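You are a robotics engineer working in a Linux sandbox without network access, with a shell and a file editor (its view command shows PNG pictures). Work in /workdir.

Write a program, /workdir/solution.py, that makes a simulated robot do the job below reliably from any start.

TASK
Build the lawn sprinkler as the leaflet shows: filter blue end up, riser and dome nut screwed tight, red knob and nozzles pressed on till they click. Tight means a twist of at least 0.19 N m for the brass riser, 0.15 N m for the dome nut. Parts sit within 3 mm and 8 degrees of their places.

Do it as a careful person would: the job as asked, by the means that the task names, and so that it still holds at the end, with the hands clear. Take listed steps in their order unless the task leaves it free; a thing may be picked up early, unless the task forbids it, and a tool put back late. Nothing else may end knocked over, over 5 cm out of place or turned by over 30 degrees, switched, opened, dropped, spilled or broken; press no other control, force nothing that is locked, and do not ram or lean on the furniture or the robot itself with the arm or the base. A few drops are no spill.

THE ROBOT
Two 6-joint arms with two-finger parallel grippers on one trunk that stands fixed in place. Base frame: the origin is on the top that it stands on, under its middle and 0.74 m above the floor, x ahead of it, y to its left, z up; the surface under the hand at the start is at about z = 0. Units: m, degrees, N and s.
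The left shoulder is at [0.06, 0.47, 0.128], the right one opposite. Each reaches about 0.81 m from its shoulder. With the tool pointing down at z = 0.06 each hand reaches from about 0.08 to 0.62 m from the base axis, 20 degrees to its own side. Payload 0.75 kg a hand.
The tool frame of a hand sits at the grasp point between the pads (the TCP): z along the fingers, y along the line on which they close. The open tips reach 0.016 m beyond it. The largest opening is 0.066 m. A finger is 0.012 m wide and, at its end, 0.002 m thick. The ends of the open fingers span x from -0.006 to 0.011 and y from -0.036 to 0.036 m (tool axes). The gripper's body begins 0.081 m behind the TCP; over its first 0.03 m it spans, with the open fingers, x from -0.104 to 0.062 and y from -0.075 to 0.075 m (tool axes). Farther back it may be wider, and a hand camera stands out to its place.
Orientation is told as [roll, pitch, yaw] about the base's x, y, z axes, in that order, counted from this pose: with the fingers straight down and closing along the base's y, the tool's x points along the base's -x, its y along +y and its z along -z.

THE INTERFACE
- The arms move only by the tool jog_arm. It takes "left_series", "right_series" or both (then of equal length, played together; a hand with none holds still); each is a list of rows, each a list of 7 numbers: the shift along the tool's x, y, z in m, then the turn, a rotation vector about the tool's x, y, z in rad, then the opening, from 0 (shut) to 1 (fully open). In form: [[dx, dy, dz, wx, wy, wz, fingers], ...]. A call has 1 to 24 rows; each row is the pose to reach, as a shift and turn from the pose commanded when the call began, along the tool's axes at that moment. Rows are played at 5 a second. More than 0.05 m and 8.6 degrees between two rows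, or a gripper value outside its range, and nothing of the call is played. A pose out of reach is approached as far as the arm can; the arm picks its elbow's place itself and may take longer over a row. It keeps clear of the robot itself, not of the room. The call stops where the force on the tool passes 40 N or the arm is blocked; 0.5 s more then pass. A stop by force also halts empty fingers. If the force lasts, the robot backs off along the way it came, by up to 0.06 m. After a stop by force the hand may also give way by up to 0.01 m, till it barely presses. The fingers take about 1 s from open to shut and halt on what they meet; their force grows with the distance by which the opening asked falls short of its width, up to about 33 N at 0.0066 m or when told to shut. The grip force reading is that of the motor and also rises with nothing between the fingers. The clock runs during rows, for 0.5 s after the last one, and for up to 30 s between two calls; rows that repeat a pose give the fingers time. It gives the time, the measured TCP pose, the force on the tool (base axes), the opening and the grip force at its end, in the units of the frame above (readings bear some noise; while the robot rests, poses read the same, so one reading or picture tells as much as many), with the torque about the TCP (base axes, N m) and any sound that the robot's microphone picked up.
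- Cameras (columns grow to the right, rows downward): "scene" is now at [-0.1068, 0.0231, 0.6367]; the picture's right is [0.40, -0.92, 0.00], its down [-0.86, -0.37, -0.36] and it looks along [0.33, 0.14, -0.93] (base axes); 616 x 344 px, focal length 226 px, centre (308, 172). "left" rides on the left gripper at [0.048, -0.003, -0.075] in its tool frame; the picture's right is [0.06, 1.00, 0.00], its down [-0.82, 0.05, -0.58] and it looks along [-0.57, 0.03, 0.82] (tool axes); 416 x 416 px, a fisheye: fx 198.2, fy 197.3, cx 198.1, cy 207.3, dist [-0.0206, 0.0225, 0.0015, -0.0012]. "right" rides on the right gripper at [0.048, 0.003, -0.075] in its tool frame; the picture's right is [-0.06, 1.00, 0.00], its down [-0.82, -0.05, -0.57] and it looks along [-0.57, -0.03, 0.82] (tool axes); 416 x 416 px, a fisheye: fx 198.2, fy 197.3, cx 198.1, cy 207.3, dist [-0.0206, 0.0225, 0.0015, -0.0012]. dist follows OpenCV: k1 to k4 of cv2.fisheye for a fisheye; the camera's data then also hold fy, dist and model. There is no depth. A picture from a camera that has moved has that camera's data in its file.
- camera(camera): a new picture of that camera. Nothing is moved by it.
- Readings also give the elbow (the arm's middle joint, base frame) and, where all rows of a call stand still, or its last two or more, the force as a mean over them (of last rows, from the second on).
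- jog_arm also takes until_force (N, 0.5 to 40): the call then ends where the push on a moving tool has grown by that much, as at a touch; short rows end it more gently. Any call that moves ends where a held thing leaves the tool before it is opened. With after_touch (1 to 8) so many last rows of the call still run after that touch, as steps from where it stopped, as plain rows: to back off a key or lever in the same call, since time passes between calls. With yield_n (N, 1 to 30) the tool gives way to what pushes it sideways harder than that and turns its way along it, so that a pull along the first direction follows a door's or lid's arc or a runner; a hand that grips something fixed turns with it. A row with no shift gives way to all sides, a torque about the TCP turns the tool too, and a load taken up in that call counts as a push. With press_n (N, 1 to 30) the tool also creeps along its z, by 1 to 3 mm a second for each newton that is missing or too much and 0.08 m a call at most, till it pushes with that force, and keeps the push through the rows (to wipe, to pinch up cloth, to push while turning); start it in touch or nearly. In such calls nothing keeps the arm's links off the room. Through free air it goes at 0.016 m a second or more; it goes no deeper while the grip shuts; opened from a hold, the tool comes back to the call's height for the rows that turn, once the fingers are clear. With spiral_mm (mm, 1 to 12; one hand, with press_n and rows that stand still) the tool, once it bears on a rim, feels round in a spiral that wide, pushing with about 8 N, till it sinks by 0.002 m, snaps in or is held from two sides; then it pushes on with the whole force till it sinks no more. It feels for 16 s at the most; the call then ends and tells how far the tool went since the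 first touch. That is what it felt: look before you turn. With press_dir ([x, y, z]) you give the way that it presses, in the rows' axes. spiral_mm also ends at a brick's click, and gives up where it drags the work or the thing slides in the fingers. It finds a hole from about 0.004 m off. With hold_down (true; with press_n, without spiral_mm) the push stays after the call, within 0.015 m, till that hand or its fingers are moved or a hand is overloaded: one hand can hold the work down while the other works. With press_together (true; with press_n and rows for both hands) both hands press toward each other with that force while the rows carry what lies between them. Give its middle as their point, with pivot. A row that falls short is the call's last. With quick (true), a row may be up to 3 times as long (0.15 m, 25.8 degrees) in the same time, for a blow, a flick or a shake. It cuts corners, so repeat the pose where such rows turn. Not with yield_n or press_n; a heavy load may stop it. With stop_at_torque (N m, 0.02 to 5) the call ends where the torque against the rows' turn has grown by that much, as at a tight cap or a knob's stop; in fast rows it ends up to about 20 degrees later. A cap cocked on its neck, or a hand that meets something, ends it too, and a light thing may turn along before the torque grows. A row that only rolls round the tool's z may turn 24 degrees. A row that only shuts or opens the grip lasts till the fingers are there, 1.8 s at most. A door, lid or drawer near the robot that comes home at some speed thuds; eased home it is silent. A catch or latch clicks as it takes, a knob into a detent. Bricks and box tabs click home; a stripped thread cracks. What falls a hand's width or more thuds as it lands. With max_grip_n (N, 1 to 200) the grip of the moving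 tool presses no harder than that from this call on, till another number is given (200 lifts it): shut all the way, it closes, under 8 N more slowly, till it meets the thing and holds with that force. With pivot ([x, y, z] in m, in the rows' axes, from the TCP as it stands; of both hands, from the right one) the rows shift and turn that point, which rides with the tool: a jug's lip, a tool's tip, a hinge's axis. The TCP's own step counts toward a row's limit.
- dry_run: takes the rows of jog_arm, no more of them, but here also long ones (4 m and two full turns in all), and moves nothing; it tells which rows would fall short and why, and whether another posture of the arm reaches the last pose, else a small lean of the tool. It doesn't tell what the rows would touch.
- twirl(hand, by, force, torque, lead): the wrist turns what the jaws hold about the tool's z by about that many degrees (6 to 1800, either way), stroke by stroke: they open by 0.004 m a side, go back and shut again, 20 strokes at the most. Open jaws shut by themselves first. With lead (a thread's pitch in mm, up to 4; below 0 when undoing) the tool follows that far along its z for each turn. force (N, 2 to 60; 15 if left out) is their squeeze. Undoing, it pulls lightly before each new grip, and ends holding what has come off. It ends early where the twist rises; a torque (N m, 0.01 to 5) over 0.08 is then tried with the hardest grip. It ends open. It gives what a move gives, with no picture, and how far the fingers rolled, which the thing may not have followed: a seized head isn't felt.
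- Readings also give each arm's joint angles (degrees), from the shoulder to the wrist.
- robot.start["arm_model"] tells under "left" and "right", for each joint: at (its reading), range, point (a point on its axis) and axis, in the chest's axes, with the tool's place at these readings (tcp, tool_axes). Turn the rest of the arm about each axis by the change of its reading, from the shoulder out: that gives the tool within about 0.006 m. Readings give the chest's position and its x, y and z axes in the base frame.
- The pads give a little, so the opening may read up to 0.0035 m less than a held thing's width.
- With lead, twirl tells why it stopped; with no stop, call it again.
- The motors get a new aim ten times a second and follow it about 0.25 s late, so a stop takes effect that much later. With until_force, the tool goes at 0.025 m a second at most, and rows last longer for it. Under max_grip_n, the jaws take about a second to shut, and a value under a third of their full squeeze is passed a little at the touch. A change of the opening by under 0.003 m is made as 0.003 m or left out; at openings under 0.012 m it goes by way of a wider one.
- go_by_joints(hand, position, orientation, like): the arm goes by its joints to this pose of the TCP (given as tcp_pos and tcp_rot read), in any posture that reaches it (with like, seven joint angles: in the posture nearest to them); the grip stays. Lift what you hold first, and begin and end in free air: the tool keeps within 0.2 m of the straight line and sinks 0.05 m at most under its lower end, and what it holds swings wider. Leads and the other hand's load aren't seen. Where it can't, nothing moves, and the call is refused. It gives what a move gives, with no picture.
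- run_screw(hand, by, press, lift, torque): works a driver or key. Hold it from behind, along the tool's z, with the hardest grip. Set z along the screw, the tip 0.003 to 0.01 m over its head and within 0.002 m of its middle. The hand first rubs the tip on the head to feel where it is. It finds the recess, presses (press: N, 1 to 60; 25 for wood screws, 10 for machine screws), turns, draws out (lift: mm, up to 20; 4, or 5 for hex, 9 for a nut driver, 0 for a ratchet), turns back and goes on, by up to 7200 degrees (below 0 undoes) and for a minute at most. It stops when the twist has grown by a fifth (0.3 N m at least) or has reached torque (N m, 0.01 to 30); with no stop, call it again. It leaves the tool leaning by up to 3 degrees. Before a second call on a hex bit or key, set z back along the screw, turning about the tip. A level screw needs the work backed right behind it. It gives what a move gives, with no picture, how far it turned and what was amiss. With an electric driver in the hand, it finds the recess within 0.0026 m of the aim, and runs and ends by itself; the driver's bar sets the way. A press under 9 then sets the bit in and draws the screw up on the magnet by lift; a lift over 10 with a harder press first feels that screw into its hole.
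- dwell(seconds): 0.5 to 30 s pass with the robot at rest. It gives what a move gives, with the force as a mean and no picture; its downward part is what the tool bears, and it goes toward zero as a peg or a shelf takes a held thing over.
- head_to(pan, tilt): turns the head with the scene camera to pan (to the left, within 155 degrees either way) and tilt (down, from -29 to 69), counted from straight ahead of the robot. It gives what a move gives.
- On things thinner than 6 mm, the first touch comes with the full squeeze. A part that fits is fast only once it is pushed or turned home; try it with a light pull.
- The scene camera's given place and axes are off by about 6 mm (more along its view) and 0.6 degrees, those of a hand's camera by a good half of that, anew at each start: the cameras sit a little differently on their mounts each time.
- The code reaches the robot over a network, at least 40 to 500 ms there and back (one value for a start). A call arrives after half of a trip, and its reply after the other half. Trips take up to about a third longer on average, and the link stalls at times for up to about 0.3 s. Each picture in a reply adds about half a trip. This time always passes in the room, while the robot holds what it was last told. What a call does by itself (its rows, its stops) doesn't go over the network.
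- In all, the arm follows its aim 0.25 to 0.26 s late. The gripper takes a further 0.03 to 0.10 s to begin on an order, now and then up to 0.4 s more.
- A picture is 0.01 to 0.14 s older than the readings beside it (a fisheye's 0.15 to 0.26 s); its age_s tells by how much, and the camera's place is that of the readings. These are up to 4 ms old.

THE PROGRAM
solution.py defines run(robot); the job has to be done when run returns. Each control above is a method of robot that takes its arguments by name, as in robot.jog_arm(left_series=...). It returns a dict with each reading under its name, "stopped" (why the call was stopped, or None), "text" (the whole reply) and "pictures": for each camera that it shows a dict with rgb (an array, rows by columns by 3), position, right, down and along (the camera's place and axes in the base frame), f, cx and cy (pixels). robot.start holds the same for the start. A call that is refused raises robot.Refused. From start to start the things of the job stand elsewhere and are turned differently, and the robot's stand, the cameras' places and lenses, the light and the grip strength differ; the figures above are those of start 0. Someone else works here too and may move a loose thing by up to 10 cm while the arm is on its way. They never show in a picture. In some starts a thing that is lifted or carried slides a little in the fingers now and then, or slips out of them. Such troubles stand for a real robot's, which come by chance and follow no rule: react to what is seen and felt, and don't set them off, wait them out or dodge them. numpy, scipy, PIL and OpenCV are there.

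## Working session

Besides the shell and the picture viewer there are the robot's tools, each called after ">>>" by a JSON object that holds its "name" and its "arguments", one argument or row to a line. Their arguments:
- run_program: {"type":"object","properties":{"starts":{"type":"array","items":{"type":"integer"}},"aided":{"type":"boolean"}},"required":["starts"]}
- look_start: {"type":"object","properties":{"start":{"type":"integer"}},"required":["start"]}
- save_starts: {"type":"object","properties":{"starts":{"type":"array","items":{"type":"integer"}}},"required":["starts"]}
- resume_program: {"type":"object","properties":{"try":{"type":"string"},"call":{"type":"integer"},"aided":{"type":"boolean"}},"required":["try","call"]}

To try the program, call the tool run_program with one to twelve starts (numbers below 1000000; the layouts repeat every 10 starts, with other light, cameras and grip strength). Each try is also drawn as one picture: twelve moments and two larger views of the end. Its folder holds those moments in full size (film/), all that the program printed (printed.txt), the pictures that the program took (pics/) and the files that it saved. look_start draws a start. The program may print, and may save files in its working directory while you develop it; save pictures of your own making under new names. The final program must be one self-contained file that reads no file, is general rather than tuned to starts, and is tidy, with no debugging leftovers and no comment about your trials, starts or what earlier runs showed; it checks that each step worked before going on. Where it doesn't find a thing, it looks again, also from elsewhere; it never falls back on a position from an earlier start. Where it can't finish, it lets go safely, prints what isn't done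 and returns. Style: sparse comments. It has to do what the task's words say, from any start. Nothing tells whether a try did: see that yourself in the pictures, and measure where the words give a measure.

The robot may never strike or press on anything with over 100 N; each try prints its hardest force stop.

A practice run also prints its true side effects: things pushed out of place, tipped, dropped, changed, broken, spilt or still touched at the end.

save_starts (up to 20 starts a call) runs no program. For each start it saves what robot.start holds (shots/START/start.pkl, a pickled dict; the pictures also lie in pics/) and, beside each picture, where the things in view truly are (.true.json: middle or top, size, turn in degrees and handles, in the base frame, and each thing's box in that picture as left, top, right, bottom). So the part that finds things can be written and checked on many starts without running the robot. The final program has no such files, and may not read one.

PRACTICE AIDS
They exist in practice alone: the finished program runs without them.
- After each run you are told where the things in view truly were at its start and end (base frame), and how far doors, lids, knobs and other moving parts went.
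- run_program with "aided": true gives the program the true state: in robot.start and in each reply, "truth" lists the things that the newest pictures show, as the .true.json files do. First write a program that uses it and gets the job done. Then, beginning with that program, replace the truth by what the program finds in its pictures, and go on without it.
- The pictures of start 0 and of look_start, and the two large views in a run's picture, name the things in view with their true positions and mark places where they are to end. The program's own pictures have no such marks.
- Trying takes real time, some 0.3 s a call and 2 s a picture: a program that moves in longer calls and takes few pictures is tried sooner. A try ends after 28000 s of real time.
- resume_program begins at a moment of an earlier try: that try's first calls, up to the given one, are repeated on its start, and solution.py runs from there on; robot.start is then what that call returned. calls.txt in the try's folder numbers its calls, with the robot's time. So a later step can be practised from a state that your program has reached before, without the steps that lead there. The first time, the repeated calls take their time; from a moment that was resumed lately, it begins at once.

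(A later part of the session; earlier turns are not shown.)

```bash
cd /workdir/dev; cat hands.py room.py
```

```text
# ---------------------------------------------------------------- picking up and setting down

BACK, LIFT, SPARE = frame(-0.045 * Z), 0.035 * Z, 0.015
HEADINGS = np.arange(0, 360, 30.0)
ASKEW = 14  # degrees that the hand can make up for
STOPOVER = 2.5  # what setting a thing down on the way costs, in the units of `strain`
Grip = namedtuple('Grip', 'cost arm hold pitch azimuth')


def strain(arm, *poses):
    """How awkward it is for an arm to go through tool poses; infinite where it can't."""
    Q = arm.chain.ik(np.stack(poses))
    free, lean = leeway(Q).min(0), np.degrees(np.arccos(np.clip(-poses[0][..., 2, 2], -1, 1)))
    cost = 5 / (np.maximum(free, 0) + 2) + (lean / 45) ** 2 + (Q[0, ..., 3] / 100) ** 2
    return np.where((free > 2.5) & (lean < 68) & (np.abs(Q - Q[0]).max((0, -1)) < 35), cost, np.inf)


def visit(T):
    return T, T @ BACK, shifted(T, LIFT)


def carrying(arm, pose, axes):
    """The tool pose, turned nearly like `axes`, that puts the held thing's axis where `pose` has it."""
    axis, point = axes @ arm.grasp[:3, 2], arm.held.hold.height * Z
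    R = turn(np.cross(axis, pose[:3, 2]), min(angle(axis, pose[:3, 2]), ASKEW)) @ axes
    return frame(apply(pose, point) - R @ apply(arm.grasp, point), R)


class Handler:
    def __init__(self, link, room, scout):
        self.link, self.room, self.scout, self.doubt = link, room, scout, 0.0
        known = [t.middle[:2] for t in room.things] + [arm.chain.shoulder[:2] for arm in room.arms]
        self.table = ConvexHull(known).equations

    def price(self, arm, thing, hold, poses):
        """Strain and crowding for each of many ways, given as the tool poses that they go through."""
        cost = strain(arm, *poses)
        ok = np.isfinite(cost)
        if ok.any():
            room = np.min([self.room.clearance(arm, arm.chain.ik(T[ok]), hold.width + SPARE, thing)
                           for T in poses[:2]], 0)
            cost[ok] += np.where(room > 0.003, 0.004 / np.clip(room, 0.003, 0.015), np.inf)
        return cost + hold.risk + self.doubt * self.room.random.uniform(size=cost.shape)

    def grips(self, thing, pose, hold, route=visit, weight=1):
        """The best grip on a thing at `pose` for each arm and pitch."""
        pitch, azimuth = np.meshgrid(hold.pitches, hold.azimuths, indexing='ij')
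        found = {}
        for arm in self.room.arms:
            costs = self.price(arm, thing, hold, route(pose @ hold.tool(pitch, azimuth)))
            for p, row in zip(hold.pitches, costs):
                if np.isfinite(row.min()):
                    found[arm, p] = Grip(weight * row.min(), arm, hold, p, hold.azimuths[row.argmin()])
        return found

    def all_grips(self, thing, holds=None):
        return [grip for hold in holds or thing.kind.holds for grip in self.grips(thing, thing.pose, hold).values()]

    def easiest(self, thing, *holds):
        grips = self.all_grips(thing, holds)
        if not grips:
            raise Trouble(f'no grip on the {thing.kind.name} was found')
        return min(grips, key=lambda grip: grip.cost)

    def free_spots(self, thing):
        line = np.arange(-0.6, 0.7, 0.035)
        spots = np.stack(np.meshgrid(line, line, [0.0]), -1).reshape(-1, 3)
        spots = spots[(spots[:, :2] @ self.table[:, :2].T + self.table[:, 2]).max(1) < -0.02]
        return spots[self.room.distance(spots, [thing]) > 0.025]

    def crowding(self, thing, poses):
        """What it costs to leave a thing in each of many poses."""
        bulk = thing.kind.bulk
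        P = (poses[..., None, :3, :3] @ bulk[:, :3, None])[..., 0] + poses[..., None, :3, 3]
        room = (self.room.distance(P * [1, 1, 0], [thing]) - bulk[:, 3]).min(-1)
        return np.where(room > 0.012, 0.02 / np.clip(room, 0.012, 0.04) - 0.5, np.inf)

    def stopovers(self, thing, fittings):
        """Poses on the table; for each arm and pitch, the whole cost of getting the thing fitted by way of each."""
        kind = thing.kind
        places = frame(self.free_spots(thing)[:, None], about('z', HEADINGS))
        poses = np.stack([places @ rest for rest in kind.stops[:1 if thing.upright else None]])
        stop = self.crowding(thing, poses) + STOPOVER

        def taking(costs):
            return np.concatenate([np.repeat(costs[:1].min(-1, keepdims=True), len(HEADINGS), -1), costs[1:]])

        onward = np.full(poses.shape[:3], np.inf)
        for grip in sorted(fittings.values(), key=lambda grip: grip.cost)[:5]:
            T = places @ kind.final.tool(grip.pitch, kind.final.azimuths[0])
            onward[:1] = np.minimum(onward[:1], taking(self.price(grip.arm, thing, kind.final, visit(T[None]))) + grip.cost)
        costs = {(hold, arm, pitch): self.price(arm, thing, hold, visit(poses @ hold.level(pitch)))
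                 for hold in kind.holds for arm in self.room.arms for pitch in hold.pitches}
        for _ in range(2):
            for cost in costs.values():
                onward = np.minimum(onward, taking(cost) + (cost + stop + onward).min(initial=np.inf))
        return poses.reshape(-1, 4, 4), {key: (cost + stop + onward).ravel() for key, cost in costs.items()}

    def choose(self, thing, fittings):
        """The next grip on a thing; with a pose and tool axes if it is to be set down first."""
        picks = self.grips(thing, thing.pose, thing.kind.final) if thing.upright else {}
        ways = [(picks[k].cost + fittings[k].cost, picks[k], None, None) for k in picks.keys() & fittings.keys()]
        if min([way[0] for way in ways] + [np.inf]) > min(grip.cost for grip in fittings.values()) + STOPOVER + 1.5:
            poses, costs = self.stopovers(thing, fittings)
            for grip in self.all_grips(thing):
                cost = grip.cost + costs[grip.hold, grip.arm, grip.pitch] + np.linalg.norm(poses[:, :3, 3] - thing.middle, axis=1)
                if np.isfinite(cost).any():
                    pose = poses[cost.argmin()]
                    ways.append((cost.min(), grip, pose, (pose @ grip.hold.level(grip.pitch))[:3, :3]))
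        if not ways:
            raise Trouble(f'no grip on the {thing.kind.name} was found')
        return min(ways, key=lambda way: way[0])[1:]

    def fetch(self, thing, fittings):
        """Gets a thing into a hand in one of the grips in which it can be fitted, and returns that grip."""
        for _ in range(5):
            grip, pose, axes = self.choose(thing, fittings)
            self.pick(thing, grip)
            if pose is None:
                return fittings[grip.arm, grip.pitch]
            self.set_down(grip.arm, pose, axes)
        raise Trouble(f'the {thing.kind.name} was not brought within reach')

    def take(self, thing, grip):
        """Shuts a hand on a thing."""
        arm, hold, tool = grip.arm, grip.hold, grip.hold.tool(grip.pitch, grip.azimuth)
        debug('take', thing.kind.name, arm.hand[0], int(grip.pitch), round(grip.cost, 1))
        self.room.hand_over(arm)
        arm.opening = (hold.width + SPARE) / JAW
        self.room.go(arm, arm.chain.ik(thing.pose @ tool @ BACK))
        planned = thing.pose @ tool
        if not self.scout.refresh(thing, arm.look()):
            raise Trouble(f'the {thing.kind.name} is not where it was')
        T = thing.pose @ tool
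        if np.linalg.norm(difference(T, planned) / np.repeat([0.006, 0.15], 3)) > 1:
            if self.price(arm, thing, hold, visit(T[None]))[0] == np.inf:
                raise Trouble(f'the {thing.kind.name} has moved')
            arm.glide(T @ BACK)
        arm.glide(T @ frame(-0.018 * Z))
        self.link.robot.note(tag='pregrasp', kind=thing.kind.name, pose=thing.pose)
        if not self.scout.refresh(thing, arm.look()):
            arm.glide(T @ BACK)
            raise Trouble(f'the {thing.kind.name} is not where it was')
        T = thing.pose @ tool
        arm.glide(T @ frame(-0.005 * Z))
        if arm.close_in(T, hold.pinch, T[:3, 2]) > 2.5 * MM:
            arm.glide(T @ BACK)
            raise Trouble(f'the fingers met something beside the {thing.kind.name}')
        arm.grasp = shifted(inv(tool), (apply(inv(arm.pose) @ T, hold.pinch) - hold.pinch) * [1, 0, 1])
        arm.grip(0, max_grip_n=thing.kind.squeeze)
        arm.load, arm.held = thing, grip
        self.check_grip(arm)

    def check_grip(self, arm):
        if not -7 * MM < arm.gap - arm.held.hold.width < 3 * MM:
            raise Trouble(f'the {arm.load.kind.name} is not in the fingers')

    def pick(self, thing, grip):
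        self.take(thing, grip)
        thing.base, thing.handled = None, True
        grip.arm.glide(shifted(grip.arm.pose, LIFT), 0.008)
        self.check_grip(grip.arm)

    def measure_load(self, arm, view):
        """Finds how the held thing sits in the fingers."""
        self.check_grip(arm)
        thing, tool = arm.load, arm.pose
        view, pivot = self.scout.singling_out([thing], view), arm.held.hold.height * Z
        across, along, tilt = thing.kind.slip
        found = fit([view], thing.kind.solids, tool @ arm.grasp, (across, 0.4, along, 0.7, tilt, 3), tool[:3, :3], pivot, (9, 6, 3, 2, 2))
        near = fit([view], thing.kind.solids, tool @ arm.grasp, (1, 0.4, 0.8, 0.7, 1.5, 3), tool[:3, :3], pivot, (4, 3, 2, 2))
        self.link.robot.note(tag='inhand', kind=thing.kind.name, was=arm.grasp, wide=inv(tool) @ found.pose, near=inv(tool) @ near.pose, quality=(found.quality, near.quality), count=found.count, tool=tool)
        slip = difference(found.pose @ frame(pivot), near.pose @ frame(pivot)) / np.repeat([0.002, 0.08], 3)
        if np.linalg.norm(slip) < 1 or near.quality > found.quality:
            found = near
        if found.quality < 0.3:
            raise Trouble(f'the {thing.kind.name} is not seen in the fingers')
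        arm.grasp = inv(tool) @ found.pose

    def let_go(self, arm):
        thing, arm.load = arm.load, None
        if not thing.base:
            self.room.move(thing, arm.pose @ arm.grasp)
        arm.grip(max(arm.gap, arm.held.hold.width) + SPARE - 0.003)

    def withdraw(self, arm):
        """Gets a hand out of close quarters, letting go of what it should not carry off."""
        if arm.load and (arm.load.base or arm.load.kind is FOOT or arm.empty):
            self.let_go(arm)
        if arm.pose[2, 3] < 0.21:
            with suppress(Trouble):
                arm.glide(shifted(arm.pose, LIFT) if arm.load else arm.pose @ BACK, 0.008)

    def put_away(self, arm):
        """Sets down what a hand holds, somewhere near."""
        thing, grip = arm.load, arm.held
        thing.pose = arm.pose @ arm.grasp
        places = frame(self.free_spots(thing)[:, None], about('z', HEADINGS)).reshape(-1, 4, 4)
        poses = np.vstack([places @ rest for rest in thing.kind.stops])
        tools = poses @ grip.hold.level(grip.pitch)
        cost = (self.price(arm, thing, grip.hold, visit(tools)) + self.crowding(thing, poses)
                + 3 * np.linalg.norm(poses[:, :3, 3] - thing.middle, axis=1) - poses[:, 2, 2])
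        if cost.min() == np.inf:
            raise Trouble(f'there is no place for the {thing.kind.name}')
        self.set_down(arm, poses[cost.argmin()], tools[cost.argmin(), :3, :3])

    def set_down(self, arm, pose, axes):
        thing = arm.load
        debug('set', (pose[:2, 3] * 100).round(), 'up' * bool(pose[2, 2] > 0.9))
        self.room.go(arm, arm.chain.ik(shifted(carrying(arm, pose, axes), LIFT)))
        with suppress(Trouble):
            self.measure_load(arm, arm.look())
        if arm.empty:
            raise Trouble(f'the {thing.kind.name} has slipped out')
        T = carrying(arm, pose, axes)
        balls, radii = body(arm, arm.chain.ik(T), arm.gap, False)
        T = shifted(T, max(0, (radii - balls[0, :, 2]).max()) * Z)
        with suppress(Halt):
            arm.glide(shifted(T, 0.009 * Z))
        with suppress(Halt):
            arm.close_in(shifted(T, -2 * MM * Z), arm.held.hold.pinch, patience=3.5 * MM)
        self.let_go(arm)
        thing.pose = frame(pose[:3, 3] + (thing.pose[:3, 3] - pose[:3, 3]) * [1, 1, 0],
                           align(thing.pose[:3, 2], pose[:3, 2]) @ thing.pose[:3, :3] if thing.upright else pose[:3, :3])
        if thing.upright:
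            thing.kind = thing.kind.proper
        arm.glide(arm.pose @ BACK, 0.008)


# ---------------------------------------------------------------- keeping clear

# Balls (x, y, z, radius) that fill a finger, the hand, the upper arm and the forearm.
FINGER = np.array([(-0.5, 1.5, 12.5, 3), (5.5, 1.5, 12.5, 3), (-2.5, 4, 4, 4), (7, 4, 4, 4), (-6, 8, -8, 6),
                   (8, 8, -8, 6), (-10, 13, -25, 11), (11, 13, -25, 11), (-15, 17, -48, 17), (15, 17, -48, 17),
                   (-12, 14, -70, 16), (12, 14, -70, 16)]) * MM
HAND = np.array([(x, y, -95, 20) for x in (-14, 14) for y in (-58, -29, 0, 29, 58)]
                + [(48, 0, -81, 18), (-50, 0, -112, 25), (-82, 0, -108, 30), (0, 0, -128, 39), (0, 0, -165, 36),
                   (0, 0, -200, 39)]) * MM
UPPER = np.array([(0, 0, 80, 30), (0, 0, 130, 24), (0, 0, 170, 24), (0, 0, 210, 24), (5, 0, 250, 28),
                  (20, 0, 295, 38), (60, 0, 300, 38)]) * MM
FORE = np.array([(0, 0, z, r + 3) for z, r in ((45, 32), (90, 22), (130, 22), (170, 26), (210, 30), (255, 32))]) * MM
# Upright cylinders (x, y, radius, top): the mast's foot and the arms' bases.
BASES = np.array([(0, 0, 0.055, 0.05)] + [(x, y, r, top) for y in (-0.47, 0.47) for x, r, top in (
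    (0.06, 0.113, 0.085), (0.06, 0.06, 0.17), (-0.06, 0.09, 0.055))])


class Thing:
    def __init__(self, kind, pose, base=None):
        self.kind, self.pose, self.base = kind, pose, base
        self.handled = self.fitted = False

    @property
    def middle(self):
        return apply(self.pose, self.kind.middle)

    @property
    def upright(self):
        return bool(self.pose[2, 2] > 0.9)

    def part_of(self, other):
        return self is other or (self.base is not None and self.base.part_of(other))

    def posts(self):
        """Upright cylinders that cover it."""
        bulk, c = self.kind.bulk, abs(self.pose[2, 2])
        p, s = apply(self.pose, bulk[:, :3]), np.sqrt(max(0.0, 1 - c * c))
        return np.column_stack([p[:, :2], np.hypot(bulk[:, 3], bulk[:, 4] * s), p[:, 2] + bulk[:, 4] * c + bulk[:, 3] * s])


def body(arm, Q, gap, loaded=True):
    """Centres of the arm's balls for each posture, and their radii; the upper arm's come last."""
    jaw = FINGER + [0, gap / 2, 0, 0]
    hand = [jaw, jaw * [1, -1, 1, 1], HAND]
    if loaded and arm.load:
        bulk = arm.load.kind.bulk
        hand.append(np.column_stack([apply(arm.grasp, bulk[:, :3]), np.hypot(bulk[:, 3], bulk[:, 4])]))
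    points, R = arm.chain.links(np.atleast_2d(Q))
    groups = [(np.vstack(hand) + [0, 0, TOOL, 0], 5), (FORE, 2), (UPPER, 1)]
    return (np.concatenate([points[j][:, None] + b[:, :3] @ np.swapaxes(R[j], 1, 2) for b, j in groups], 1),
            np.concatenate([b[:, 3] for b, _ in groups]))


def corner(a, b):
    return np.hypot(np.maximum(a, 0), np.maximum(b, 0)) + np.minimum(np.maximum(a, b), 0)


def from_posts(P, posts):
    across = np.hypot(P[..., :1] - posts[:, 0], P[..., 1:2] - posts[:, 1]) - posts[:, 2]
    return corner(across, P[..., 2:] - posts[:, 3]).min(-1)


def from_balls(P, centres, radii):
    return (np.linalg.norm(P[..., None, :] - centres, axis=-1) - radii).min(-1)


class Room:
    def __init__(self, arms):
        self.arms, self.things, self.leaflet, self.posts = arms, [], None, BASES
        self.random = np.random.default_rng(0)

    def move(self, thing, pose):
        """Notes a new pose of a thing and of all that it carries."""
        for other in self.things:
            if other.base is thing:
                self.move(other, pose @ inv(thing.pose) @ other.pose)
        thing.pose = pose

    @contextmanager
    def as_if_built(self):
        """Counts the space that the finished sprinkler will fill as taken."""
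        x, y = self.things[0].pose[:2, 3]
        self.posts = np.vstack([BASES, (x, y, 0.076, 0.155), (x, y, 0.016, 0.165)])
        try:
            yield
        finally:
            self.posts = BASES

    def ground(self, P):
        """Height of the table, or of the foot's cone, under points."""
        r = np.linalg.norm(P[..., :2] - self.things[0].pose[:2, 3], axis=-1)
        return np.interp(r, [0.021, 0.085, 0.0851], [0.024, 0.0062, 0])

    def slope(self, thing, pose):
        """The turn of the ground under a loose thing."""
        out = (apply(pose, thing.kind.middle) - self.things[0].pose[:3, 3]) * [1, 1, 0]
        on_cone = thing.handled and not thing.base and np.linalg.norm(out) < 0.085
        return turn(np.cross(Z, out), 15.5 * on_cone)

    def distance(self, P, without=()):
        """From points to the nearest thing on the table, the leaflet or the robot's stand."""
        d = np.minimum.reduce([from_posts(P, self.posts), np.hypot(P[..., 0] + 0.28 * P[..., 2], P[..., 1]) - 0.03,
                               self.from_leaflet(P), np.maximum(0.76 - np.abs(P[..., 1]), P[..., 2] - 0.25)])
        for thing in self.things:
            if thing not in without and all(thing is not arm.load for arm in self.arms):
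                posts = thing.posts()
                low, high = (posts[:, :2] - posts[:, 2:3]).min(0), (posts[:, :2] + posts[:, 2:3]).max(0)
                near = np.all((P > np.r_[low - 0.09, -1]) & (P < np.r_[high, posts[:, 3].max()] + 0.09), -1)
                d[near] = np.minimum(d[near], from_posts(P[near], posts))
        return d

    def from_leaflet(self, P):
        if self.leaflet is None:
            return np.ones(P.shape[:-1])
        p = apply(inv(self.leaflet), P)
        faces = [(p[..., ::2] - a) @ unit([b[1] - a[1], a[0] - b[0]]) for a, b in zip(EASEL, EASEL[1:])]
        return corner(np.maximum.reduce(faces + [p[..., 2] - EASEL[1, 1]]), np.abs(p[..., 1]) - EASEL_HALF) - 0.006

    def clearance(self, arm, Q, gap=None, handling=None):
        """The least room that is left around the arm in each posture.

        With `handling`, that thing is no obstacle, nor is the other arm, which will make way."""
        P, r = body(arm, Q, max(arm.opening * JAW, arm.gap) if gap is None else gap, not handling)
        n = len(UPPER)
        d = np.minimum(self.distance(P, [handling]), P[..., 2] - self.ground(P) + 0.003)
        d[:, -n:] = self.from_leaflet(P[:, -n:])
        if not handling:
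            other = self.arms[arm is self.arms[0]]
            centres, radii = body(other, other.q, JAW)
            d = np.minimum(d, from_balls(P, centres[0], radii + 0.02))
        hand = slice(0, -n - len(FORE))
        d[:, hand] = np.minimum(d[:, hand], from_balls(P[:, hand], P[:, None, -n:], r[-n:] + 0.005))
        return (d - r).min(1)

    def route(self, arm, goal, margin=0.025):
        """A clear path to a posture, as low and as short as may be."""
        start = arm.q
        ends = self.clearance(arm, [start, goal])

        def raised(q, t):
            return q + t * np.r_[0, min(q[1], -15) - q[1], 65 - q[2], 0, 0, 0]

        def tried(corners, margin):
            path = np.vstack([np.linspace(a, b, int(np.abs(b - a).max() / 2.5) + 2)
                              for a, b in zip(corners, corners[1:])])
            tips = arm.chain.fk(path)[:, :3, 3]
            needed = np.minimum.reduce([np.full(len(path), margin)] + [
                room - 0.003 + 0.15 * np.linalg.norm(tips - tip, axis=1) for room, tip in zip(ends, tips[[0, -1]])])
            for part in (slice(2, None, 5), slice(None)):
                if len(path[part]) and (self.clearance(arm, path[part]) < needed[part]).any():
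                    return None
            return path

        plans = [[start, goal]] + [[start, raised(start, t), raised(goal, t), goal] for t in (0.08, 0.16, 0.3, 0.5, 0.75, 1)]
        for k in range(400):
            noise = self.random.normal(size=(2, 6)) * [1, 1, 1, 2, 2, 3] * (2 + k / 15)
            plans.append([start] + [np.clip(raised(q, self.random.uniform()) + e, *LIMITS.T)
                                    for q, e in zip((start, goal), noise)] + [goal])
        for corners in plans:
            path = tried(corners, margin)
            if path is not None:
                return path
        raise Trouble(f'no clear way for the {arm.hand} arm')

    def go(self, arm, goal, margin=0.025):
        arm.follow(self.route(arm, goal, margin))

    def viewpoints(self, arm, point, span, lean, floor, offset=-0.15):
        """Clear postures in which the hand's camera sees a point, with the hand at least `floor` up."""
        n, rng = 3000, self.random
        R = (Rot.from_rotvec(heading(rng.uniform(0, 360, n)).T * rng.uniform(0, lean, (n, 1))).as_matrix()
             @ about('z', rng.uniform(0, 360, n)) @ DOWN)
        ahead = unit(rng.normal([offset, 0, 1], [0.06, 0.08, 0], (n, 3))) * rng.uniform(*span, (n, 1))
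        Q = arm.chain.ik(frame(point - (R @ (arm.mount[:3, 3] + ahead)[..., None])[..., 0], R))
        Q = Q[(leeway(Q) > 4) & (np.abs(Q[:, 3]) < 80)][:250]
        if not len(Q):
            return Q
        return Q[(self.clearance(arm, Q, JAW) > 0.4 * floor) & (body(arm, Q, JAW)[0][..., 2].min(1) > floor)]

    def hand_over(self, arm):
        """Gets the other arm out of this one's way."""
        self.park(self.arms[arm is self.arms[0]])

    def park(self, arm):
        """Lifts an arm out of the other's way and out of the scene camera's view."""
        postures = np.array([[waist, -25, 75, 0, 100, 0] for waist in (-25, -45, 0)], float)
        goal = postures[np.argmax(np.minimum(self.clearance(arm, postures), 0.05))]
        if np.abs(arm.q - goal).max() > 8:
            self.go(arm, goal)
```

```bash
cd /workdir/dev; cat parts.py kin.py scout.py
```

```text
# ---------------------------------------------------------------- the things

class Stance:
    """A way of resting on the table, with points that show the thing and points beside it."""

    def __init__(self, solids, colours, pose, period, cell):
        self.pose, self.period, self.cell = pose, period, cell * MM
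        extent = max(np.linalg.norm(apply(pose @ s.T, s.centre)[:2]) + s.reach for s in solids) + 0.015
        pitch = self.cell / 3
        line = np.arange(-extent, extent, pitch)
        grid = np.stack(np.meshgrid(line, line, [0.0]), -1).reshape(-1, 3)
        depth, colour, _ = cast([(solids, shifted(pose, -10 * Z))], unit(grid - 10 * Z))
        solid = np.isfinite(depth).reshape(len(line), -1)
        grid[:, 2] = np.where(solid.ravel(), 10 - depth, 0)
        grid[:, 2] = np.maximum(grid[:, 2] - 0.003, 0.7 * grid[:, 2])
        self.marks = []
        for c in (c for c in colours if c in colour):
            own = (colour == c).reshape(solid.shape)
            core = cv2.distanceTransform(own.astype(np.uint8), cv2.DIST_L2, 3).ravel() * pitch
            inner = grid[core > min(0.002, 0.6 * core.max())]
            away = cv2.distanceTransform((~own).astype(np.uint8), cv2.DIST_L2, 3).ravel() * pitch
            outer = grid[(away > 1.3 * self.cell) & (away < 2.6 * self.cell)] * [1, 1, 0] + 0.7 * inner[:, 2].mean() * Z
            self.marks.append((c, scatter(inner, 36), scatter(outer, 36)))
        inner = self.marks[0][1]
        self.core = inner[np.argsort(np.linalg.norm(inner[:, :2], axis=1))[:4]]


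def scatter(points, count):
    chosen, far = [0], np.full(len(points), np.inf)
    while len(chosen) < min(count, len(points)):
        far = np.minimum(far, np.linalg.norm(points[:, :2] - points[chosen[-1], :2], axis=1))
        chosen.append(far.argmax())
    return points[chosen]


def lying(radius, middle, droop=0.0):
    return frame(radius * MM * Z, turn(Y, 90 + droop)) @ frame(-middle * MM * Z)


PITCHES = (0, 5, 10, 17, 25, 35, 40, 45, 55, 70, 90, 110, 130, 140)


class Hold:
    """A way of pinching a thing: how far up its axis, how wide it is there, how far the hand may lean from it."""

    def __init__(self, height, width, lean, azimuths=range(0, 360, 10), centred=False):
        self.height, self.width, self.azimuths = height * MM, width * MM, np.array(azimuths, float)
        self.pitches = np.array([sign * p for p in PITCHES if p <= lean for sign in ((1, -1) if p else (1,))], float)
        self.pinch, self.risk = np.array([0 if centred else 2.7, 0, 13]) * MM, 0.0

    def tool(self, pitch, azimuth):
        """The tool's pose in the thing's frame."""
        R, a = grip_axes(azimuth, pitch), np.radians(pitch)
        height = np.maximum(self.height, (1.5 + 3 * np.cos(a) + 5.3 * np.abs(np.sin(a))) * MM * (np.abs(pitch) < 60))
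        return frame(height[..., None] * Z - R @ self.pinch, R)

    def level(self, pitch):
        """The same, on the side that is up when the thing lies."""
        return self.tool(pitch, 180.0 * (pitch < 0))


class EndHold(Hold):
    """Pinching a lying thing from end to end; the sign of the pitch tells which way round."""

    def __init__(self, length):
        super().__init__(length / 2, length, 0)
        self.pitches, self.risk = np.array([1.0, -1.0]), 1.5

    def tool(self, pitch, azimuth):
        R = about('z', azimuth) @ about('x', 90 * pitch) @ about('y', 90)
        return frame(self.height * Z - R @ self.pinch, R)

    def level(self, pitch):
        return self.tool(pitch, 0.0)


class Kind:
    """A sort of thing. Its frame has z along its axis, from the lower end; sizes are in mm.

    `bulk` lists cylinders (x, y, z, radius, half height) that fill it. It is fitted in the first of its `holds` and
    moved about in the others. `slip` is how far it may be seen to shift in the fingers: across, along and in degrees.
    `guises` are the ways that it may look after a fall."""

    def __init__(self, name, solids, colours, rests, bulk, holds=(None,), squeeze=200, cell=3.0, faint=0.45,
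                 slip=(4, 4, 10), proper=None):
        self.name, self.solids, self.colours, self.rests, self.cell = name, solids, colours, rests, cell
        self.bulk, self.final, self.holds, self.squeeze = np.array(bulk, float) * MM, holds[0], holds[1:], squeeze
        self.faint, self.slip, self.proper, self.guises = faint, slip, proper or self, [self]
        self.stops = [np.eye(4)] + [pose for pose, _ in rests if abs(pose[2, 2]) < 0.5]
        self.middle = Z * ((self.bulk[:, 2] + self.bulk[:, 4]).max() / 2)

    @cached_property
    def stances(self):
        return [Stance(self.solids, self.colours, pose, period, self.cell) for pose, period in self.rests]


def prism(radius, z0, z1, sides):
    return [radius * heading(360 * (k + 0.5) / sides) + z * Z for k in range(sides) for z in (z0, z1)]


def box(xs, ys, zs):
    return [(x, y, z) for x in xs for y in ys for z in zs]


UPRIGHT = (np.eye(4), 0)
STEM = np.array([62.3, 0, 0])
BARBS = [68 * heading(a) for a in (0, 120, 240)]

FOOT = Kind('foot', [
    Lathe([(0, 0, GREEN), (85, 0, GREEN), (85, 6.2, GREEN), (21, 24, GREEN), (21, 34, GREEN), (10.6, 34, GREEN),
           (10.6, 45.5, BRASS), (7.05, 45.5, DARK), (7.05, 20, DARK), (0, 20, DARK)]),
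    Lathe([(10, 15, GREEN), (10, 95.6, ORANGE), (12.8, 95.6, ORANGE), (12.8, 104, ORANGE), (7.8, 104, ORANGE),
           (7.8, 127, ORANGE), (0, 127, ORANGE)], (0, 0, 16.8), X),
    Lathe([(11, 10, GREEN), (11, 34.4, GREEN), (2.9, 34.4, GREEN), (2.9, 39, BRASS), (2.9, 44, BRASS), (0, 44, BRASS)], STEM)],
    (GREEN, ORANGE), [(np.eye(4), 360)],
    [(0, 0, 3, 85, 3), (0, 0, 30, 21, 4), (0, 0, 40, 11, 6), (62, 0, 28, 11, 6.5), (62, 0, 39, 3, 5)]
    + [(x, 0, 17, 10.5, 10) for x in (28, 42, 76, 88)] + [(x, 0, 17, 13, 13) for x in (101, 116)],
    [Hold(41, 21, 45)], cell=7)
KNOB = Kind('red knob', [Lathe([(0, 0, RED), (15, 0, RED), (15, 14.5, RED), (13.6, 16, RED), (0, 16, RED)])],
            (RED,), [UPRIGHT, (lying(15, 8), 360)], [(0, 0, 8, 15, 8)], [Hold(7.5, 30, 25), Hold(7.5, 30, 140), EndHold(16)], cell=4)
FILTER = Kind('filter', [Lathe([(0, 0, GREY), (5, 0, GREY), (6.2, 3, GREY), (6.2, 24, BLUE), (6.4, 24, BLUE),
                                (6.4, 36, BLUE), (0, 36, BLUE)])],
              (BLUE, GREY), [UPRIGHT, (lying(6.4, 30), 360)], [(0, 0, z, 6.4, 4.5) for z in (4.5, 13.5, 22.5, 31.5)],
              [Hold(31.5, 13, 25), Hold(30.5, 13, 140), EndHold(36)], squeeze=14)
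RISER = Kind('riser', [
    Block(prism(18.25, 0, 25.8, 6), BRASS),
    Lathe([(15.7, 25, BRASS), (15.7, 28.7, BRASS), (8.4, 34.7, BRASS), (8.4, 58, BRASS), (12.8, 58, BRASS),
           (12.8, 59.8, BRASS), (4.63, 59.8, BRASS), (4.63, 104, BRASS), (3.7, 104, BRASS), (3.7, 112, BRASS),
           (2.7, 113, BRASS), (0, 113, BRASS)])],
    (BRASS,), [(lying(14.1, 45, 6), 360), (np.eye(4), 60)],
    [(0, 0, 7, 17, 7), (0, 0, 22, 17, 8), (0, 0, 37, 8.5, 7), (0, 0, 51, 8.5, 7), (0, 0, 59, 12, 2)]
    + [(0, 0, z, 4.3, 5) for z in (67, 77, 87, 97, 108)],
    [Hold(22.5, 32, 0, range(30, 360, 60), True), Hold(18, 36, 140, range(0, 360, 30))], cell=4)
BUSH = Kind('bush', [Lathe([(5.2, 0, WHITE), (12, 0, TABLE), (12, 8, WHITE), (5.2, 8, TABLE), (5.2, 0, TABLE)])],
            (WHITE,), [(frame(14 * MM * Z), 0), UPRIGHT], [(0, 0, 4, 12, 4)],
            [Hold(4.8, 24, 20), Hold(4.8, 24, 140)], faint=0.12, slip=(3, 2, 3))
ROTOR = Kind('rotor', [Lathe([(0, 0, BRASS), (16, 0, BRASS), (16, 28, BRASS), (4.6, 28, DARK), (4.6, 1, DARK),
                              (0, 1, DARK)])]
             + [Lathe([(3.55, 10, BRASS), (3.55, 64, BRASS)], (0, 0, 5.8), b) for b in BARBS]
             + [Lathe([(0, 5, BRASS), (3.6, 5, BRASS), (3.6, 20, BRASS), (7.9, 20, BRASS), (7.9, 23.8, BRASS),
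                       (3.05, 23.8, BRASS), (3.05, 31.6, BRASS), (0, 31.6, BRASS)], b) for b in BARBS],
             (BRASS,), [(np.eye(4), 120)],
             [(0, 0, 14, 16, 14)] + [(*(f * b[:2]), z, r, h) for b in BARBS for f, z, r, h in (
                 (0.35, 6, 6, 3.5), (0.55, 6, 6, 3.5), (0.75, 6, 6, 3.5), (1, 13, 8, 11), (1, 28, 3, 4))],
             [Hold(19, 32, 25), Hold(19, 32, 45)], cell=4)
HUB = Hold(19, 32, 0, centred=True)
DOME = [(13.8, 11, BRASS), (13, 15.1, BRASS), (10.6, 18.7, BRASS), (6.9, 21.4, BRASS), (2.4, 22.8, BRASS), (0, 23, BRASS)]
# The nut's wall mirrors the table while it stands, so its outline is no guide then.
NUT = Kind('dome nut', [Lathe(DOME), Lathe([(0, 0, BRASS), (13.8, 0, BRASS), DOME[0]], traced=False)],
           (BRASS,), [UPRIGHT], [(0, 0, 7, 14.2, 7), (0, 0, 18, 11, 5)],
           [Hold(6.5, 28.4, 0, centred=True), Hold(6.5, 28.4, 55)], cell=4, slip=(1, 3, 1))
# Toppled, it lies past level. A quarter turn leaves it aslant, and from there it drops onto its base.
ASLANT = turn(Y, 34) @ Z
NUT.guises.append(Kind(
    'dome nut', [Lathe([(0, 0, DARK), (3.6, 0, BRASS), (14, 0, BRASS), (14, 11, BRASS)] + DOME[1:], 13.6 * Z - 7 * ASLANT, ASLANT)],
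    (BRASS,), [(lying(15.7, 13.6), 360)], [(0, 0, 14, 15, 14)], [NUT.final, Hold(13.6, 28.4, 140, (0, 180))], cell=4,
    slip=(2, 2, 3), proper=NUT))
NOZZLE = Kind('nozzle', [Lathe([(0, 0, ORANGE), (7.9, 0, ORANGE), (7.9, 15, ORANGE), (4.8, 21, ORANGE),
                                (0, 21, ORANGE)])],
              (ORANGE,), [(lying(8, 10), 360), UPRIGHT], [(0, 0, 5, 8, 5), (0, 0, 15.5, 8, 5.5)],
              [Hold(8.5, 16, 25), Hold(8.5, 16, 140), EndHold(21)])
POSTS = [np.array([x, 0, 14]) for x in (2, 51.5)]
BOARD = Kind('board', [Block(box((-75, 75), (-22, 22), (0, 6)), WOOD), Block(box((-75, -31), (-22, 22), (0, 20)), WOOD)]
             + [Lathe([(5.5, 0, TABLE), (11.7, 0, TABLE), (11.7, 7.7, WHITE), (5.5, 7.7, WHITE)], p) for p in POSTS],
             (WOOD, WHITE), [(np.eye(4), 360)],
             [(x, y, 3, 13, 3) for x in range(-20, 70, 21) for y in (-11, 11)]
             + [(x, y, 10, 13, 10) for x in (-64, -42) for y in (-11, 11)] + [(p[0], 0, 10, 9, 7) for p in POSTS], cell=4)

# The leaflet leans on a stand that faces its own x; the ellipses are its green drawings.
EASEL = np.array([[0.098, 0.0], [-0.058, 0.268], [-0.098, 0.0]])
EASEL_HALF = 0.211
DRAWINGS = np.array([[-159, 222, 38, 19], [-72, 201, 28, 13], [45, 200, 40, 13], [144, 201, 22, 11],
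                     [-57, 114, 20, 9], [-159, 27, 18, 9], [-34, 31, 28, 13], [114, 50, 30, 33]]) * MM
LEAFLET = [Block([(x / MM, y / MM, z / MM) for x, z in EASEL for y in (-EASEL_HALF, EASEL_HALF)], WHITE, False)]


def fingers(gap):
    h = gap / MM / 2
    blades = [[(x, s * (h + y), 16) for x in (-1.6, 8.2) for y in (0.2, 1.8)]
              + [(x, s * (h + y), -14) for x in (-12, 14.4) for y in (3.1, 15)] for s in (1, -1)]
    roots = [[(x, s * (h + y), -13.9) for x in (-12, 14.4) for y in (3.1, 15)]
             + [(x, s * (h + y), -55) for x in (-27, 28) for y in (5, 32)] for s in (1, -1)]
    return [Block(b, DARK) for b in blades] + [Block(b, DARK, False) for b in roots]


# ---------------------------------------------------------------- the arm's kinematics

LIMITS = np.array([[-62, 74], [-98, 66], [24, 168], [-124, 124], [16, 119], [-166, 166]], float)
LINKS = np.array([[0, 0, 0], [0, 0, 0], [0.05955, 0, 0.3], [0, 0, 0.2], [0, 0, 0.1], [0, 0, 0.105]])
TOOL = 0.0948


def about(axis, degrees):
    a = np.radians(degrees)
    i, j, k = {'x': (1, 2, 0), 'y': (2, 0, 1), 'z': (0, 1, 2)}[axis]
    R = np.zeros(np.shape(a) + (3, 3))
    R[..., i, i] = R[..., j, j] = np.cos(a)
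    R[..., j, i], R[..., i, j], R[..., k, k] = np.sin(a), -np.sin(a), 1
    return R


class Chain:
    def __init__(self, shoulder, sense):
        self.shoulder, self.sense = np.array(shoulder, float), sense

    def links(self, q):
        """Origins and axes of the six links, for one posture or for many."""
        q = np.asarray(q, float)
        p, R, points, axes = self.shoulder + np.zeros(q.shape[:-1] + (3,)), np.eye(3), [], []
        for j, kind in enumerate('zyyzyz'):
            p = p + R @ LINKS[j]
            R = R @ about(kind, q[..., j] * (1 if kind == 'y' else self.sense))
            points.append(p)
            axes.append(R)
        return points, axes

    def joints(self, q):
        """Points and axes of the six joints, and the tool's pose."""
        points, R = self.links(q)
        axes = [r[:, 1] if kind == 'y' else r[:, 2] * self.sense for r, kind in zip(R, 'zyyzyz')]
        return np.array(points), np.array(axes), frame(points[5] + R[5][:, 2] * TOOL, R[5])

    def fk(self, q):
        points, R = self.links(q)
        return frame(points[5] + R[5][..., 2] * TOOL, R[5])

    def jacobian(self, q, point=None):
        points, axes, T = self.joints(q)
        return np.vstack([np.cross(axes, (T[:3, 3] if point is None else point) - points).T, axes.T])

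    def ik(self, T):
        """Joint angles for one pose or for many; not a number where it is out of reach."""
        w = T[..., :3, 3] - T[..., :3, 2] * (TOOL + LINKS[5, 2]) - self.shoulder
        upper, fore = np.linalg.norm(LINKS[2]), LINKS[3, 2] + LINKS[4, 2]
        kink = np.arctan2(LINKS[2, 0], LINKS[2, 2])
        c = ((w * w).sum(-1) - upper ** 2 - fore ** 2) / (2 * upper * fore)
        bend, swing = np.arccos(np.clip(c, -1, 1)), np.arctan2(w[..., 1], w[..., 0])
        lift = (np.arctan2(np.hypot(w[..., 0], w[..., 1]), w[..., 2])
                - np.arctan2(fore * np.sin(bend), upper + fore * c) - kink)
        forearm = about('z', np.degrees(swing)) @ about('y', np.degrees(lift + bend + kink))
        W = np.swapaxes(forearm, -1, -2) @ T[..., :3, :3]
        q = np.stack([swing * self.sense, lift, bend + kink, np.arctan2(W[..., 1, 2], W[..., 0, 2]) * self.sense,
                      np.arccos(np.clip(W[..., 2, 2], -1, 1)),
                      np.arctan2(W[..., 2, 1], -W[..., 2, 0]) * self.sense], -1)
        return np.where(np.abs(c)[..., None] < 1, np.degrees(q), np.nan)


def leeway(q):
    """Degrees left to the nearest joint limit."""
    return np.nan_to_num(np.minimum(q - LIMITS[:, 0], LIMITS[:, 1] - q).min(-1), nan=-99)


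def read_pose(reading, hand):
    return frame(reading[hand + '_tcp_pos'],
                 Rot.from_euler('xyz', reading[hand + '_tcp_rot'], degrees=True).as_matrix() @ DOWN)


def read_joints(reading, hand):
    return np.delete(np.array(reading[hand + '_joint angles'], float), 2)


def grip_axes(azimuth, pitch=0.0):
    """Tool axes: the camera looks toward `azimuth`, and `pitch` swings the fingers that way."""
    return about('z', azimuth) @ about('y', -pitch) @ DOWN


# ---------------------------------------------------------------- knowing where things are

TABLE_MIDDLE = np.array([0.25, 0, 0])


class Lost(Exception):
    """A thing that the job needs is nowhere to be seen."""


class Scout:
    def __init__(self, link, room):
        self.link, self.room, self.leaflet_score = link, room, 0.25

    def panorama(self, pans=(80, -80, 0)):
        views = []
        for pan in pans:
            self.link.call('head_to', pan=pan, tilt=66)
            views.append(self.link.picture('scene'))
        return views

    def overview(self, arm):
        """Pictures of the table from high up."""
        views = []
        for waist, wrist, roll in ((-20, 95, 0), (25, 80, 0), (70, 80, 0), (70, 100, 100)):
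            self.room.go(arm, np.array([waist, -5, 75, 0, wrist, roll], float))
            views.append(arm.look())
        return views

    def peer(self, point, before=None, steepness=0.85):
        """A close, slanting picture of a point, from another side than the picture `before`."""
        for lean, far in ((0.7, 0.21), (1.2, 0.33)):
            for arm in sorted(self.room.arms, key=lambda a: np.linalg.norm(a.chain.shoulder - point)):
                self.room.hand_over(arm)
                Q = self.room.viewpoints(arm, point, (0.17, far), lean, 0.07)
                if len(Q):
                    eyes = (arm.chain.fk(Q) @ arm.mount)[:, :3, 3]
                    sight, slant = point + np.linspace(0.3, 1, 8)[:, None, None] * (eyes - point), unit(eyes - point)
                    merit = (20 * np.minimum(self.room.distance(sight).min(0), 0.02)
                             - 2 * np.abs(slant[:, 2] - steepness) - np.abs(Q - arm.q).max(1) / 600)
                    if before:
                        merit += np.minimum(np.linalg.norm(slant - unit(before.pose[:3, 3] - point), axis=1), 0.7)
                    arm.opening = 0.0 if arm.load else 1.0
                    self.room.go(arm, Q[merit.argmax()])
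                    return arm.look()
        raise Trouble('no view of the place')

    def singling_out(self, things, view):
        """The picture with the other things marked: they may hide these or look like them."""
        view = copy(view)
        view.free, view.clutter = view.free.copy(), list(view.clutter)
        for other in self.room.things:
            if other not in things:
                view.clutter.append((other.kind.solids, inv(view.pose) @ other.pose))
                if other.kind is FOOT or other.kind.colours[0] == things[0].kind.colours[0]:
                    view.hide(other.kind.solids, other.pose, GREEN if things[0].handled else None)
        return view

    def spot(self, thing, views, centre, radius):
        """The thing as close pictures show it near a point, or None."""
        views, best, chosen = [self.singling_out([thing], view) for view in views], 0, None
        ground = self.room.ground if thing.handled else None
        for kind in thing.kind.proper.guises if thing.handled else [thing.kind]:
            for score, pose in scan(views, kind, centre, radius, count=2, ground=ground)[:4]:
                under, slope = apply(pose, kind.middle) * [1, 1, 0], self.room.slope(thing, pose)
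                if ground:
                    pose = frame(under + ground(under) * Z, slope) @ shifted(pose, -under)
                found = fit(views, kind.solids, pose, (5, 5, 0.5, 0.01, 0.01, 15), slope, kind.middle)
                self.link.robot.note(tag='spot', kind=kind.name, score=score, quality=found.quality, count=found.count, pose=found.pose)
                if score > kind.faint and found.quality > 0.5 and found.count > 12 and score * found.quality ** 2 > best:
                    best, chosen = score * found.quality ** 2, Thing(kind, found.pose)
        return chosen

    def refresh(self, thing, view):
        """Measures a thing that should be where it was. Tells whether it is."""
        kind, view = thing.kind, self.singling_out([thing], view)
        for reaches in ((4, 3, 2, 2), (12, 8, 5, 3, 2, 2)):
            found = fit([view], kind.solids, thing.pose, (6, 6, 0.5, 0.01, 0.01, 12), self.room.slope(thing, thing.pose),
                        kind.middle, reaches)
            shown = showing(view, kind.solids, found.pose, kind.colours[0])
            self.link.robot.note(tag='refresh', kind=kind.name, shown=shown, quality=found.quality, count=found.count, pose=found.pose, was=thing.pose)
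            if found.quality > 0.7 - 0.025 * len(reaches) and shown > 0.5:
                self.room.move(thing, found.pose)
                return True
        return False

    def leads(self, thing, views):
        views = [self.singling_out([thing], view) for view in views]
        found = [f for view in views for f in scan([view], thing.kind, TABLE_MIDDLE, 0.68, self.reachable)]
        return [apply(pose, thing.kind.middle) for _, pose in sorted(found, key=lambda f: -f[0])]

    def reachable(self, points):
        reach = np.min([np.linalg.norm((points - arm.chain.shoulder)[:, :2], axis=1) for arm in self.room.arms], 0)
        return (reach > 0.11) & (reach < 0.74) & (points[:, 0] > -0.2)

    def search(self, thing, leads, tries):
        """Looks closely at one lead after another."""
        seen = []
        for point in leads:
            if len(seen) < tries and all(np.linalg.norm(point - p) > 0.06 for p in seen):
                seen.append(point)
                with suppress(Trouble):
                    view = self.peer(point)
                    found = self.spot(thing, [view], point, 0.04) or self.spot(thing, [view], point, 0.14)
                    found = found and self.spot(thing, [view, self.peer(found.middle, view)], found.middle, 0.04)
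                    if found:
                        thing.kind = found.kind
                        self.room.move(thing, found.pose)
                        return True
        return False

    def locate(self, thing):
        """Finds a thing: where it was last, then wherever wider pictures suggest, then all over the table."""
        if thing.base:
            self.search(thing.base, [thing.base.middle], 1)
        near = None if thing.pose is None else thing.middle * [1, 1, 0] + 0.012 * Z
        if near is not None and self.search(thing, [near], 1):
            return
        for arm in self.room.arms:
            self.room.park(arm)
        views = self.panorama()
        if self.search(thing, self.leads(thing, views), 3):
            return
        for arm in self.room.arms:
            views = self.overview(arm)
            self.room.park(arm)
            if self.search(thing, self.leads(thing, views), 3):
                return
        grid = np.array([(x, y, 0.01) for x in np.arange(0, 0.7, 0.16) for y in np.arange(-0.48, 0.5, 0.16)])
        grid = grid[self.reachable(grid)]
        if not self.search(thing, sorted(grid, key=lambda p: np.linalg.norm(p - (TABLE_MIDDLE if near is None else near))), 30):
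            raise Lost(f'the {thing.kind.name} was not found')

    def note_leaflet(self, views, foot):
        for view in views:
            view = copy(view)
            view.free = view.free.copy()
            view.hide(FOOT.solids, foot.pose)
            score, pose = find_leaflet(view)
            if score > self.leaflet_score:
                self.leaflet_score, self.room.leaflet = score, pose

    def survey(self):
        """Finds the foot and the leaflet, calibrates both arms and finds all the parts."""
        room = self.room
        for arm in room.arms:
            arm.sync()
        views = [View(self.link.robot.start['pictures']['scene'])] + self.panorama((60, -60))
        foot = Thing(FOOT, self.rough_foot(views))
        room.things.append(foot)
        self.note_leaflet(views, foot)
        for arm in room.arms:
            room.go(arm, np.array([arm.q[0], -10, 68, 0, 105, arm.q[5]]))
            room.park(arm)
        views = self.panorama()
        foot.pose = self.rough_foot(views)
        self.note_leaflet(views, foot)
        feet = []
        for arm in room.arms:
            self.note_leaflet(self.overview(arm), foot)
            room.park(arm)
        for arm in room.arms:
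            gauge = Gauge(arm, foot)
            feet.append(gauge.run(room))
            debug(arm.hand, gauge.x[:6], round(gauge.misfit, 2), foot.pose[:2, 3] / MM, round(bearing(foot.pose[:3, 0]), 1))
            room.park(arm)
        foot.pose = reconcile(room.arms, feet)
        self.leaflet_score = min(self.leaflet_score, 0.3)
        for arm in room.arms:
            views += self.overview(arm)
            room.park(arm)
        self.note_leaflet(views[-8:], foot)
        for kind in (ROTOR, RISER, KNOB, NUT, NOZZLE, NOZZLE, NOZZLE, FILTER, BOARD):
            thing = Thing(kind, None)
            if not self.search(thing, self.leads(thing, views), 4):
                self.locate(thing)
            room.things.append(thing)
        room.things += [Thing(BUSH, thing.pose @ frame(post * MM), thing) for post in POSTS]

    def rough_foot(self, views):
        found = [f for view in views for f in scan([view], FOOT, TABLE_MIDDLE, 0.5, count=2)]
        if not found:
            raise Lost('the foot was not found')
        return max(found, key=lambda f: f[0])[1]
```

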